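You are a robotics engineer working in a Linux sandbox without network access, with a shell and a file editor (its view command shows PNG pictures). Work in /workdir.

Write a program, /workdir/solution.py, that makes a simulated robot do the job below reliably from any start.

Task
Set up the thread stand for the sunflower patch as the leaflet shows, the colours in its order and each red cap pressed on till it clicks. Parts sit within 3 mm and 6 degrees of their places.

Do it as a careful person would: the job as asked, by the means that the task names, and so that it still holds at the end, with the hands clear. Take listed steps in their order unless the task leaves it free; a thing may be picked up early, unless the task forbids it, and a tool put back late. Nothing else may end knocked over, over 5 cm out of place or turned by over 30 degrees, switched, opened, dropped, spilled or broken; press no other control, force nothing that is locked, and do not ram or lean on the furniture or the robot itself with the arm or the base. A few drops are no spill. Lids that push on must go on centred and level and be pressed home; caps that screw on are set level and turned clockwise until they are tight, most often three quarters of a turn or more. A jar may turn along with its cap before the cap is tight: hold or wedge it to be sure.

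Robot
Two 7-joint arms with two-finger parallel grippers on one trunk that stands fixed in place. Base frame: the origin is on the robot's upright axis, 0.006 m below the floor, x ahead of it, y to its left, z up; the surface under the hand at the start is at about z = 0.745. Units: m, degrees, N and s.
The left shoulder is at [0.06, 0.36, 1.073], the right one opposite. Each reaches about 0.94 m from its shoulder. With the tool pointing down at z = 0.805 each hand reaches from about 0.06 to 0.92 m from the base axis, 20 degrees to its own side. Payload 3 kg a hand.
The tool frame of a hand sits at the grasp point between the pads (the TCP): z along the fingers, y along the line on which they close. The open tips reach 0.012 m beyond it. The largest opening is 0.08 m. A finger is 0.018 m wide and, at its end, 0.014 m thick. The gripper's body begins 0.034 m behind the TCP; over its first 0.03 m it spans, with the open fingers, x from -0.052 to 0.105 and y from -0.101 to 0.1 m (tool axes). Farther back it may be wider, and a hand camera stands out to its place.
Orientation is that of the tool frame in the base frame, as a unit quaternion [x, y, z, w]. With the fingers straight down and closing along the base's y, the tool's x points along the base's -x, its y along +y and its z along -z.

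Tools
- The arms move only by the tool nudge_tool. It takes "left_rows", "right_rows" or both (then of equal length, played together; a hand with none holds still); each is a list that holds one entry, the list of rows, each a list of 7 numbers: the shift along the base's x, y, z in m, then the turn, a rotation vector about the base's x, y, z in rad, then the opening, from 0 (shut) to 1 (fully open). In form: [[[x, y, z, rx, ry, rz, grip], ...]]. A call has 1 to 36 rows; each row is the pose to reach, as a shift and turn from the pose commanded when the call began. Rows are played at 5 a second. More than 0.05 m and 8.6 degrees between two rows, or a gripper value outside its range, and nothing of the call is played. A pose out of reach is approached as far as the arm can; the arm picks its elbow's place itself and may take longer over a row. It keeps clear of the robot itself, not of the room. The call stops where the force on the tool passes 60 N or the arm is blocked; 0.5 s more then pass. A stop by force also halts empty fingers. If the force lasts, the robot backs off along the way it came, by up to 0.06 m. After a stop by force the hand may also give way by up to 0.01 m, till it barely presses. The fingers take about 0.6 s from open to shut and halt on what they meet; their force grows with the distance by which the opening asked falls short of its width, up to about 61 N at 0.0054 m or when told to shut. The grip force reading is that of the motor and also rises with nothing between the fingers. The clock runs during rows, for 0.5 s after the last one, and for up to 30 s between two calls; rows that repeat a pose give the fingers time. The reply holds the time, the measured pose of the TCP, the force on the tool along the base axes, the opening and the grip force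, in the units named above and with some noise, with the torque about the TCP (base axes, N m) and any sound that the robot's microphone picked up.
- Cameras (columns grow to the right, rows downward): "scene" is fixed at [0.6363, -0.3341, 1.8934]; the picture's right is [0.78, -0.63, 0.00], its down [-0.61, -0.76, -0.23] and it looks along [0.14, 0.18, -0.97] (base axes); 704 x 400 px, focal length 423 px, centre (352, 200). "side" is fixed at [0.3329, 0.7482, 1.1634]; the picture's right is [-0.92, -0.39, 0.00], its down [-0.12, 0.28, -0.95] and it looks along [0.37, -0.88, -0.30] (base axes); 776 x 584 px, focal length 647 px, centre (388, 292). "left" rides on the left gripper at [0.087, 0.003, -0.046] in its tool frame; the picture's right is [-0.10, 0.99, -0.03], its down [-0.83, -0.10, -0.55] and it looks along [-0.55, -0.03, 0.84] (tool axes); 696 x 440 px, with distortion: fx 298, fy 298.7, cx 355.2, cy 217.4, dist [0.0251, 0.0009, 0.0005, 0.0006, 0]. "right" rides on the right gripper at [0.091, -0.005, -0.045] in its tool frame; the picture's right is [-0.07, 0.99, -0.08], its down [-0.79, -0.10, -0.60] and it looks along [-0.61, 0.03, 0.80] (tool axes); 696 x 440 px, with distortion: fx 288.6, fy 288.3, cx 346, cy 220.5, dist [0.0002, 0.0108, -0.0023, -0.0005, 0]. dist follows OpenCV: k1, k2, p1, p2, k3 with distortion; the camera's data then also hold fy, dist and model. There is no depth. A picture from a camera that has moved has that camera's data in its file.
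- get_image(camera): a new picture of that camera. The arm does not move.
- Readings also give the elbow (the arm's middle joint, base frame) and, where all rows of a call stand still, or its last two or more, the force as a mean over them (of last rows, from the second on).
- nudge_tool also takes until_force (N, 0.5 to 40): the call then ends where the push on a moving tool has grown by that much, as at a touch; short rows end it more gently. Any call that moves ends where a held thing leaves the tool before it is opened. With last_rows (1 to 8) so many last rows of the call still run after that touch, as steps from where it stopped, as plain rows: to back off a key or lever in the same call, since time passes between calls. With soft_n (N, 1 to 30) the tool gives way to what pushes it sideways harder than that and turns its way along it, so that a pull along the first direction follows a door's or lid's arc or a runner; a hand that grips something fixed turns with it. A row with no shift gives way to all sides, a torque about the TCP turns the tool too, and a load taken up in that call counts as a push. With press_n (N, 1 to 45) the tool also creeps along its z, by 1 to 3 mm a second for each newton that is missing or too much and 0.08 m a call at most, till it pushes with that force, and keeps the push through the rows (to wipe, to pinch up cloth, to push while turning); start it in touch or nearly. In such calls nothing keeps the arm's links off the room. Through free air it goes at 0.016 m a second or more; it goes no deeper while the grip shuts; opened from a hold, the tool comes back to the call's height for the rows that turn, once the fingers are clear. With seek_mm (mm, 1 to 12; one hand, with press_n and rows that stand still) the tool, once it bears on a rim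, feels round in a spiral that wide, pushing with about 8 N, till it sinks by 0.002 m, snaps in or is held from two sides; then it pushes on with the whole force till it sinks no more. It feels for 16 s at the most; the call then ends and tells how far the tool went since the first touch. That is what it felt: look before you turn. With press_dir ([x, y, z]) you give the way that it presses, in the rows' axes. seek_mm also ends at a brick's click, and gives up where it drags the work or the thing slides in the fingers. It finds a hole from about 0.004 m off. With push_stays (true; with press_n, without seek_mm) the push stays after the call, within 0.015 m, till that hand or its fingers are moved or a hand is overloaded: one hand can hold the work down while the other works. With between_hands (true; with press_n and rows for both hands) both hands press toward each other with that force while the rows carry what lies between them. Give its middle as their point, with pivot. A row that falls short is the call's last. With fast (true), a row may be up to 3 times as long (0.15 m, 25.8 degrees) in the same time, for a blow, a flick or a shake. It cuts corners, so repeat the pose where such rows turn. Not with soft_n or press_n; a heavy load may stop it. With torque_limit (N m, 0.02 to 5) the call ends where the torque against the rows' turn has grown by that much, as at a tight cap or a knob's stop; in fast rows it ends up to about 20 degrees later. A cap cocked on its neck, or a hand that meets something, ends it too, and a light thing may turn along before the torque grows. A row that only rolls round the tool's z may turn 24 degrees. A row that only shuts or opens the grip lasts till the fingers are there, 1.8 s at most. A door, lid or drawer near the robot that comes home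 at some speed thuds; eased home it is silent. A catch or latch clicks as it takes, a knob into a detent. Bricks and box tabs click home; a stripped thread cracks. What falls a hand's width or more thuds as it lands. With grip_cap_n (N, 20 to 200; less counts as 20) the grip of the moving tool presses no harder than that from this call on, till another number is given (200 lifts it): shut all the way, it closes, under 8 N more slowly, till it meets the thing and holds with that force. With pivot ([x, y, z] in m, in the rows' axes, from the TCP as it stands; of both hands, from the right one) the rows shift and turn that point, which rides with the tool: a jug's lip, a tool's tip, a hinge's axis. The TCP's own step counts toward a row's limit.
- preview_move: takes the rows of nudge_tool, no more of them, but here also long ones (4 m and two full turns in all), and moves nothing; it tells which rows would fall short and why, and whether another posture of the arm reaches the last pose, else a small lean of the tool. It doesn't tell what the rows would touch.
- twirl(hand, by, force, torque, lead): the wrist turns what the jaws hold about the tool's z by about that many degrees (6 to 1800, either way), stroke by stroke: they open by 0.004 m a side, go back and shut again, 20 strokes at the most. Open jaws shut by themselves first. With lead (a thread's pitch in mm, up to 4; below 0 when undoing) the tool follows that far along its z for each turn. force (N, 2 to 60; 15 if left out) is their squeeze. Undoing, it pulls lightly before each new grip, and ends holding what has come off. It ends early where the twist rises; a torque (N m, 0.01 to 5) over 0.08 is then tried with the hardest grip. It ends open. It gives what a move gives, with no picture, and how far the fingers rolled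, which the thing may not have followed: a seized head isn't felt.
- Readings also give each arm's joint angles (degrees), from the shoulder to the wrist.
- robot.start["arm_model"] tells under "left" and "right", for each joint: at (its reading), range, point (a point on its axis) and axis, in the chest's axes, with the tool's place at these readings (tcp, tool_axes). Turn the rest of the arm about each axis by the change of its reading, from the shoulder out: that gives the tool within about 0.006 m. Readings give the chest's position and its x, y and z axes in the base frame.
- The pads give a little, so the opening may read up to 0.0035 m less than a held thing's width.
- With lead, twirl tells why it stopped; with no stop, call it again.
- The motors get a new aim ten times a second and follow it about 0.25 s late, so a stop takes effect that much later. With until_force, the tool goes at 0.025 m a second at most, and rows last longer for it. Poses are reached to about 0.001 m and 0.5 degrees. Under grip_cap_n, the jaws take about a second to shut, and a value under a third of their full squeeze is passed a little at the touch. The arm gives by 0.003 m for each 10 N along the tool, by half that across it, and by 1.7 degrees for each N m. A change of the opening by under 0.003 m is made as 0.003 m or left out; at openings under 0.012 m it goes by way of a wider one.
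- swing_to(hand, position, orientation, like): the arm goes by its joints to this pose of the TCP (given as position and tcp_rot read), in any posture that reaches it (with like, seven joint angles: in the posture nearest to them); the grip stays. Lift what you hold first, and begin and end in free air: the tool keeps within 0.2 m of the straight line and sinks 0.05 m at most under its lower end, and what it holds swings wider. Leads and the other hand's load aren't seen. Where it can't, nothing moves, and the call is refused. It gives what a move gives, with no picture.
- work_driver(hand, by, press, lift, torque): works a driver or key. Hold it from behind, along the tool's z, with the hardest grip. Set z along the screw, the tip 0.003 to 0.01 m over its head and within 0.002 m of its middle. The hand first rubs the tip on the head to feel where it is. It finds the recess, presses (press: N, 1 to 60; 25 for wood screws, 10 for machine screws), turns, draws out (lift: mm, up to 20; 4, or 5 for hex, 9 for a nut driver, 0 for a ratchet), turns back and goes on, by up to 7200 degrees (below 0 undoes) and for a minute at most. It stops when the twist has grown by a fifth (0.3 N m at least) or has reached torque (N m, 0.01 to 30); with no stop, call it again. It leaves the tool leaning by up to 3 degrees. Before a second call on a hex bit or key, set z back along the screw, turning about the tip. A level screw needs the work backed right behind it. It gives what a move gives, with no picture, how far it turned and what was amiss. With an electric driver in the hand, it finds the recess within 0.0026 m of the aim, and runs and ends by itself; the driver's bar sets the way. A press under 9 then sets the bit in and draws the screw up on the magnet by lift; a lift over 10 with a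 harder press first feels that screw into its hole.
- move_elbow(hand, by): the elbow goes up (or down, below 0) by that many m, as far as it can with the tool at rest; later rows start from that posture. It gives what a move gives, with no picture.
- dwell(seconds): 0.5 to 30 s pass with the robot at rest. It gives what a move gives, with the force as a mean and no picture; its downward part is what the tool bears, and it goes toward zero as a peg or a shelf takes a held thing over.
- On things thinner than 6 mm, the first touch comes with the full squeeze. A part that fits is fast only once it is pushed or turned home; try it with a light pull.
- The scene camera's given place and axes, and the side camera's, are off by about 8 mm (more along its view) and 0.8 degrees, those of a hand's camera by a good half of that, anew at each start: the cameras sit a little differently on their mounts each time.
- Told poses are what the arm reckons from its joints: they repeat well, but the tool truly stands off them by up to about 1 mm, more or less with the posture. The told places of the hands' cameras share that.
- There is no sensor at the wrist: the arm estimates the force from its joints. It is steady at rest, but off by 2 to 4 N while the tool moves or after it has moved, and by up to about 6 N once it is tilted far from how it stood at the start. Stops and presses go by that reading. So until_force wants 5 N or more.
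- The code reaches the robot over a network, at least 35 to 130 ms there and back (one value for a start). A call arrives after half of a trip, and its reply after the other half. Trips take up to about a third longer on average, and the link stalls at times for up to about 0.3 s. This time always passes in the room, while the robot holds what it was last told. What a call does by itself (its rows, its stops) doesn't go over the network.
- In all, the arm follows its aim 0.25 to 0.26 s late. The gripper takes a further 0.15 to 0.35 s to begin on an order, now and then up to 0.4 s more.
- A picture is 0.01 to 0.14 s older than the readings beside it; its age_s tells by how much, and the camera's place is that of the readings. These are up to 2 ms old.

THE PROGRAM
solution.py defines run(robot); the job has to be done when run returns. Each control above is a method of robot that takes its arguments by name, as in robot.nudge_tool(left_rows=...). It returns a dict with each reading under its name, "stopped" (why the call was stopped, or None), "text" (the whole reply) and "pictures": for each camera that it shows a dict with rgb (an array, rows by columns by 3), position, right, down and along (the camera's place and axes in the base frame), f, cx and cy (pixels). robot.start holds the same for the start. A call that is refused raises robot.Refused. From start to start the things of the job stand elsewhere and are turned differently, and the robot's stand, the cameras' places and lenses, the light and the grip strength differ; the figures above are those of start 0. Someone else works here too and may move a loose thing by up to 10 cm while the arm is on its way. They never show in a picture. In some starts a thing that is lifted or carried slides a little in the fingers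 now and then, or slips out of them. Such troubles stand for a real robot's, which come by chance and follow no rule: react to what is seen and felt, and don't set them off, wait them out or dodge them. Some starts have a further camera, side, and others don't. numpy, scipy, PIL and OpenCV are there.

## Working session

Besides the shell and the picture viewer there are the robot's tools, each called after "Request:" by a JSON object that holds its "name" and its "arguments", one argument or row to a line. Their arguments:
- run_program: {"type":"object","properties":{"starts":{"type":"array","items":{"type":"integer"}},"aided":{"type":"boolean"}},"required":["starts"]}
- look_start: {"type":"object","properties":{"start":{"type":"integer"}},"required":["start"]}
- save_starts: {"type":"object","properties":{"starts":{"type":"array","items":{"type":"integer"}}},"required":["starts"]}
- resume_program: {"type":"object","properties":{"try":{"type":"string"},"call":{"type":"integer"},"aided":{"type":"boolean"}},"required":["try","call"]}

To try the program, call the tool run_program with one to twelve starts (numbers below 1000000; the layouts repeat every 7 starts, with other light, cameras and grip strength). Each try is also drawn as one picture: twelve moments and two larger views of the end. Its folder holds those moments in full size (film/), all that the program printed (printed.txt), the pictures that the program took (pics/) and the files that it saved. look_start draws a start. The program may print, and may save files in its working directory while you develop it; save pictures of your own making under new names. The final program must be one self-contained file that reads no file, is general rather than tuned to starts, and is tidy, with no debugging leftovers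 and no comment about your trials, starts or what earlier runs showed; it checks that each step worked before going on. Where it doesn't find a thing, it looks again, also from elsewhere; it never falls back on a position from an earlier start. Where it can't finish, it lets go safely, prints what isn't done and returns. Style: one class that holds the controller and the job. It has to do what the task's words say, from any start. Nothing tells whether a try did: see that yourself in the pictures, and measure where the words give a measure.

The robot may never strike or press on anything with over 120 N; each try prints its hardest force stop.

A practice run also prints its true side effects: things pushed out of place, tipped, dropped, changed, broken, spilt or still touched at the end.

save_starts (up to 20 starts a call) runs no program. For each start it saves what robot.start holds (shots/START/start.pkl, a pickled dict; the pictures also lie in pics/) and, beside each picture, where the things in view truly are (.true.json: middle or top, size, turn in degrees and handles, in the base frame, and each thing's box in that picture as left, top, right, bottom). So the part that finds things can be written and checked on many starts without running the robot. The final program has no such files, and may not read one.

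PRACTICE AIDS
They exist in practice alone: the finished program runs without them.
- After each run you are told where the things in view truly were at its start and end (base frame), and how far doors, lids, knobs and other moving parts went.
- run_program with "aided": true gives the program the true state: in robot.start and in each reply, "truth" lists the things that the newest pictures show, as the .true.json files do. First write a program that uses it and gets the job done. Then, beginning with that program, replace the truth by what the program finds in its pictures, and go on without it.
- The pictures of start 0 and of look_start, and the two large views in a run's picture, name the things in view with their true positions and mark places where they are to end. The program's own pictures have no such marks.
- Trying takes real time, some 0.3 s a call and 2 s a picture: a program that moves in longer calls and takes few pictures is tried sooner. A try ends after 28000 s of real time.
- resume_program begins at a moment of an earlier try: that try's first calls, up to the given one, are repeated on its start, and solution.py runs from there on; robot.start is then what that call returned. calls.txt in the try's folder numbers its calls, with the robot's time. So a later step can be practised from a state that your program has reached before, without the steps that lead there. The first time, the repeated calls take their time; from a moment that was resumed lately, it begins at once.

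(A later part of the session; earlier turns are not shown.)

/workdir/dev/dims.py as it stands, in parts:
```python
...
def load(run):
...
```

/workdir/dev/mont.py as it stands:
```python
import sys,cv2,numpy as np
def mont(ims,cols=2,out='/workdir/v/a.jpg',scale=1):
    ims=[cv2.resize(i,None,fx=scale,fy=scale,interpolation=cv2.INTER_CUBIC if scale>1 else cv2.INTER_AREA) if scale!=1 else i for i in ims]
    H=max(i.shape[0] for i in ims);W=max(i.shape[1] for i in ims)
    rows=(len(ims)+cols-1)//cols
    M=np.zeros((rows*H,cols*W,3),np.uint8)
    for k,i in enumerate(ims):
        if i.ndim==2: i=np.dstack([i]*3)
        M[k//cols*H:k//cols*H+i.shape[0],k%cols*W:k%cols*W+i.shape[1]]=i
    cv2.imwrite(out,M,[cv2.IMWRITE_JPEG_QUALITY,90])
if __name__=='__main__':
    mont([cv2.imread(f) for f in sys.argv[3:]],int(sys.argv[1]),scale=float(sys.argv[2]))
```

View /workdir/v/a.jpg

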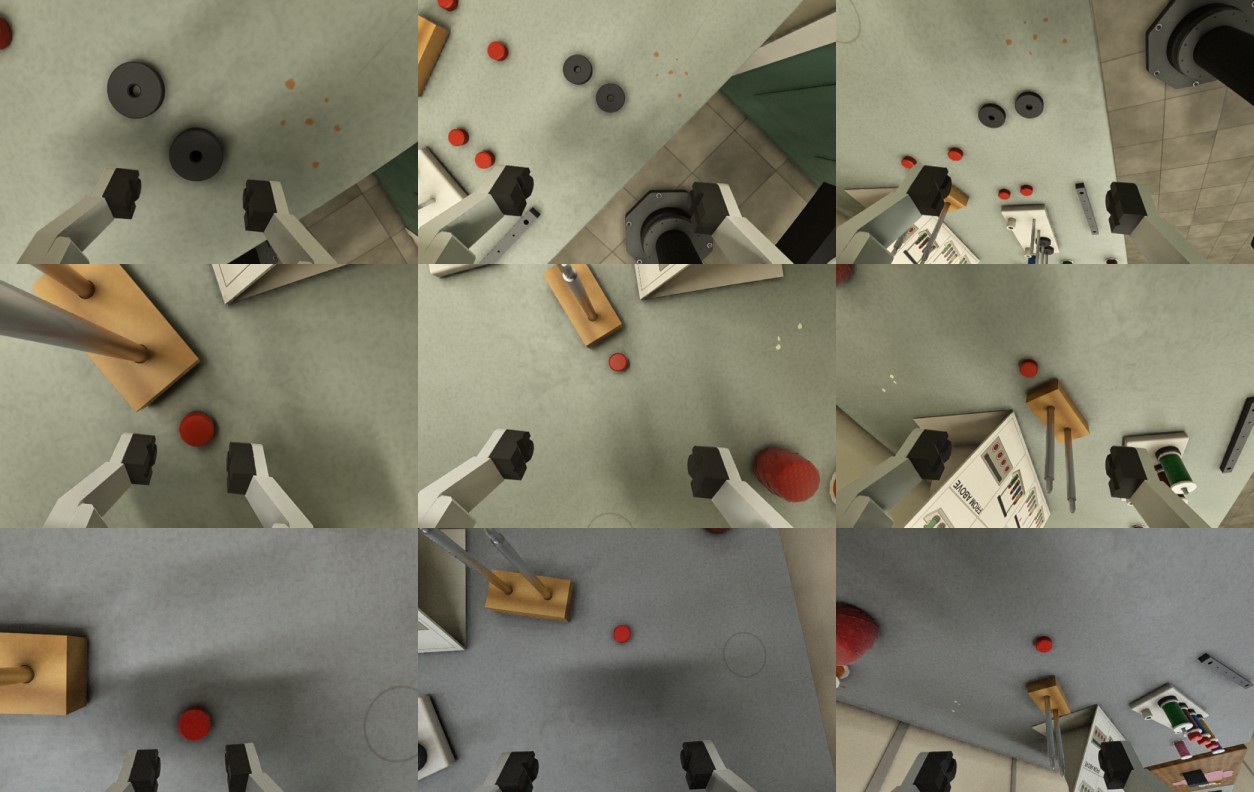

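View /workdir/v/b.jpg

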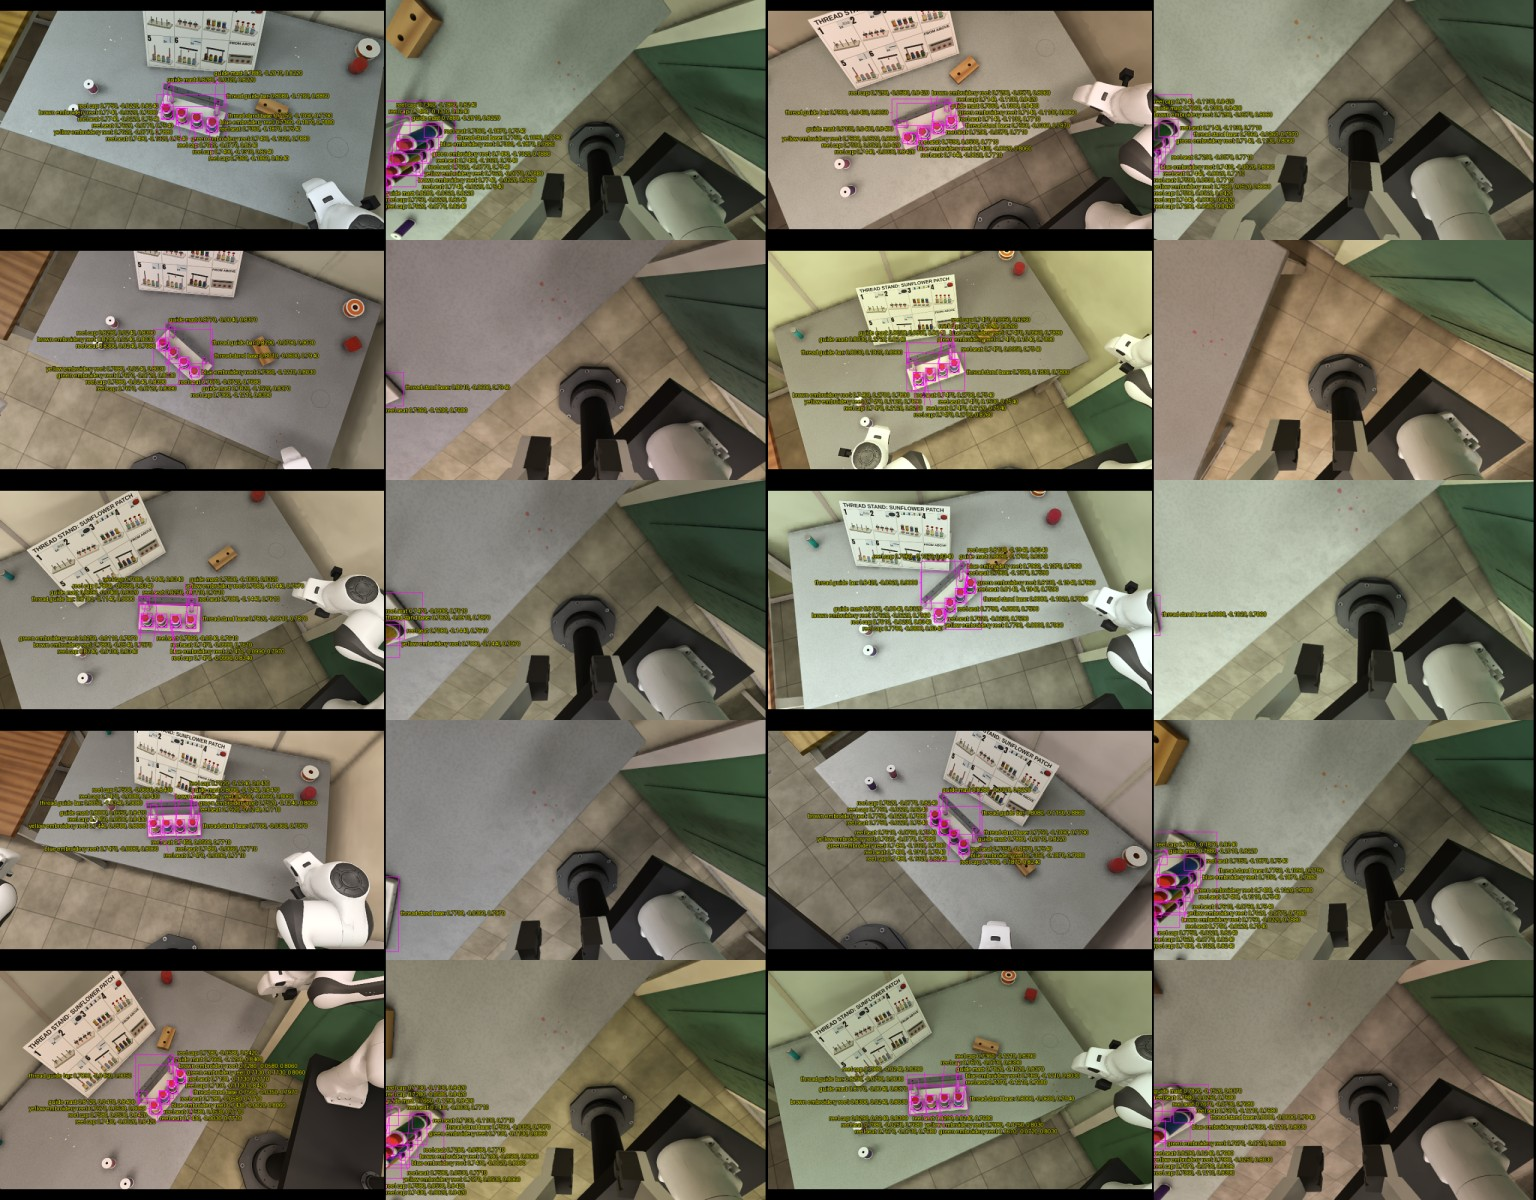

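```bash
cd /workdir && cmp solution.py runs/045_start84/solution.py && echo same && python3 - <<'E'
import sys,glob,cv2,json,difflib,numpy as np; sys.path.insert(0,'dev')
from mont import mont
def seq(run):
    F=sorted([f for f in glob.glob(f'runs/{run}/pics/*.png') if not f.split('/')[-1].startswith('000_')],key=lambda f:int(f.split('/')[-1].split('_')[0]))
    return F,np.array([json.load(open(f[:-4]+'.json'))['position'] for f in F])
ims=[]
for r in (78,79,80,82):
    F,P=seq(f'045_start{r}')
    refs=[d[5:] for d in glob.glob('runs/03[02]_start*')+glob.glob('runs/045_start*') if int(d.split('start')[1])%7==r%7 and int(d.split('start')[1])!=r]
    ref=min(refs,key=lambda d:len(seq(d)[0])); Q=seq(ref)[1]
    extra=[i for i,p in enumerate(P) if i>13 and np.linalg.norm((Q-p),axis=1).min()>0.05]
    print(r,len(F),ref,len(Q),extra)
    if extra:
        i=next((a for a,b in zip(extra,extra[1:]) if b-a<=2),extra[0]); ims+=[cv2.imread(f) for f in F[i-2:i+2]]
mont(ims,4,scale=0.42)
E
```

```text
same
78 78 030_start57 76 [39, 58, 74]
79 74 032_start72 68 [14, 15, 19, 39]
80 76 032_start73 74 [25, 35, 45, 46, 47]
82 84 030_start61 66 [14, 15, 17, 20, 22, 23, 36, 42, 47, 53, 66, 77, 80, 83]
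```

View /workdir/v/a.jpg

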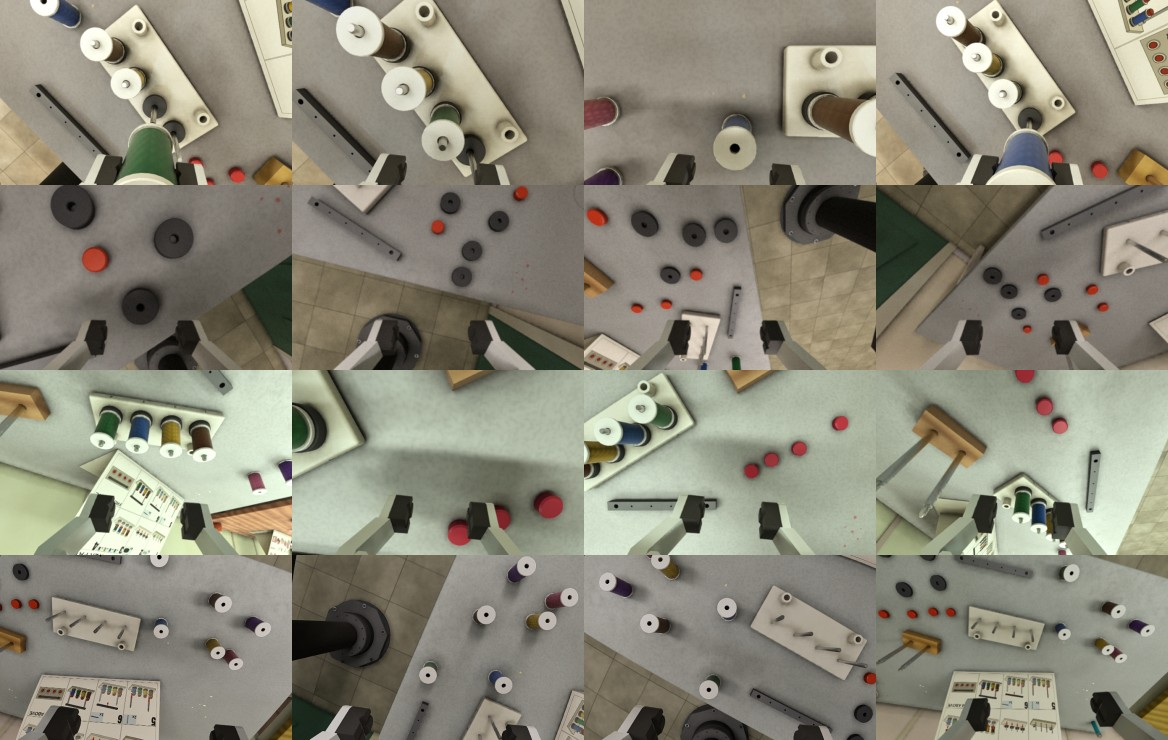

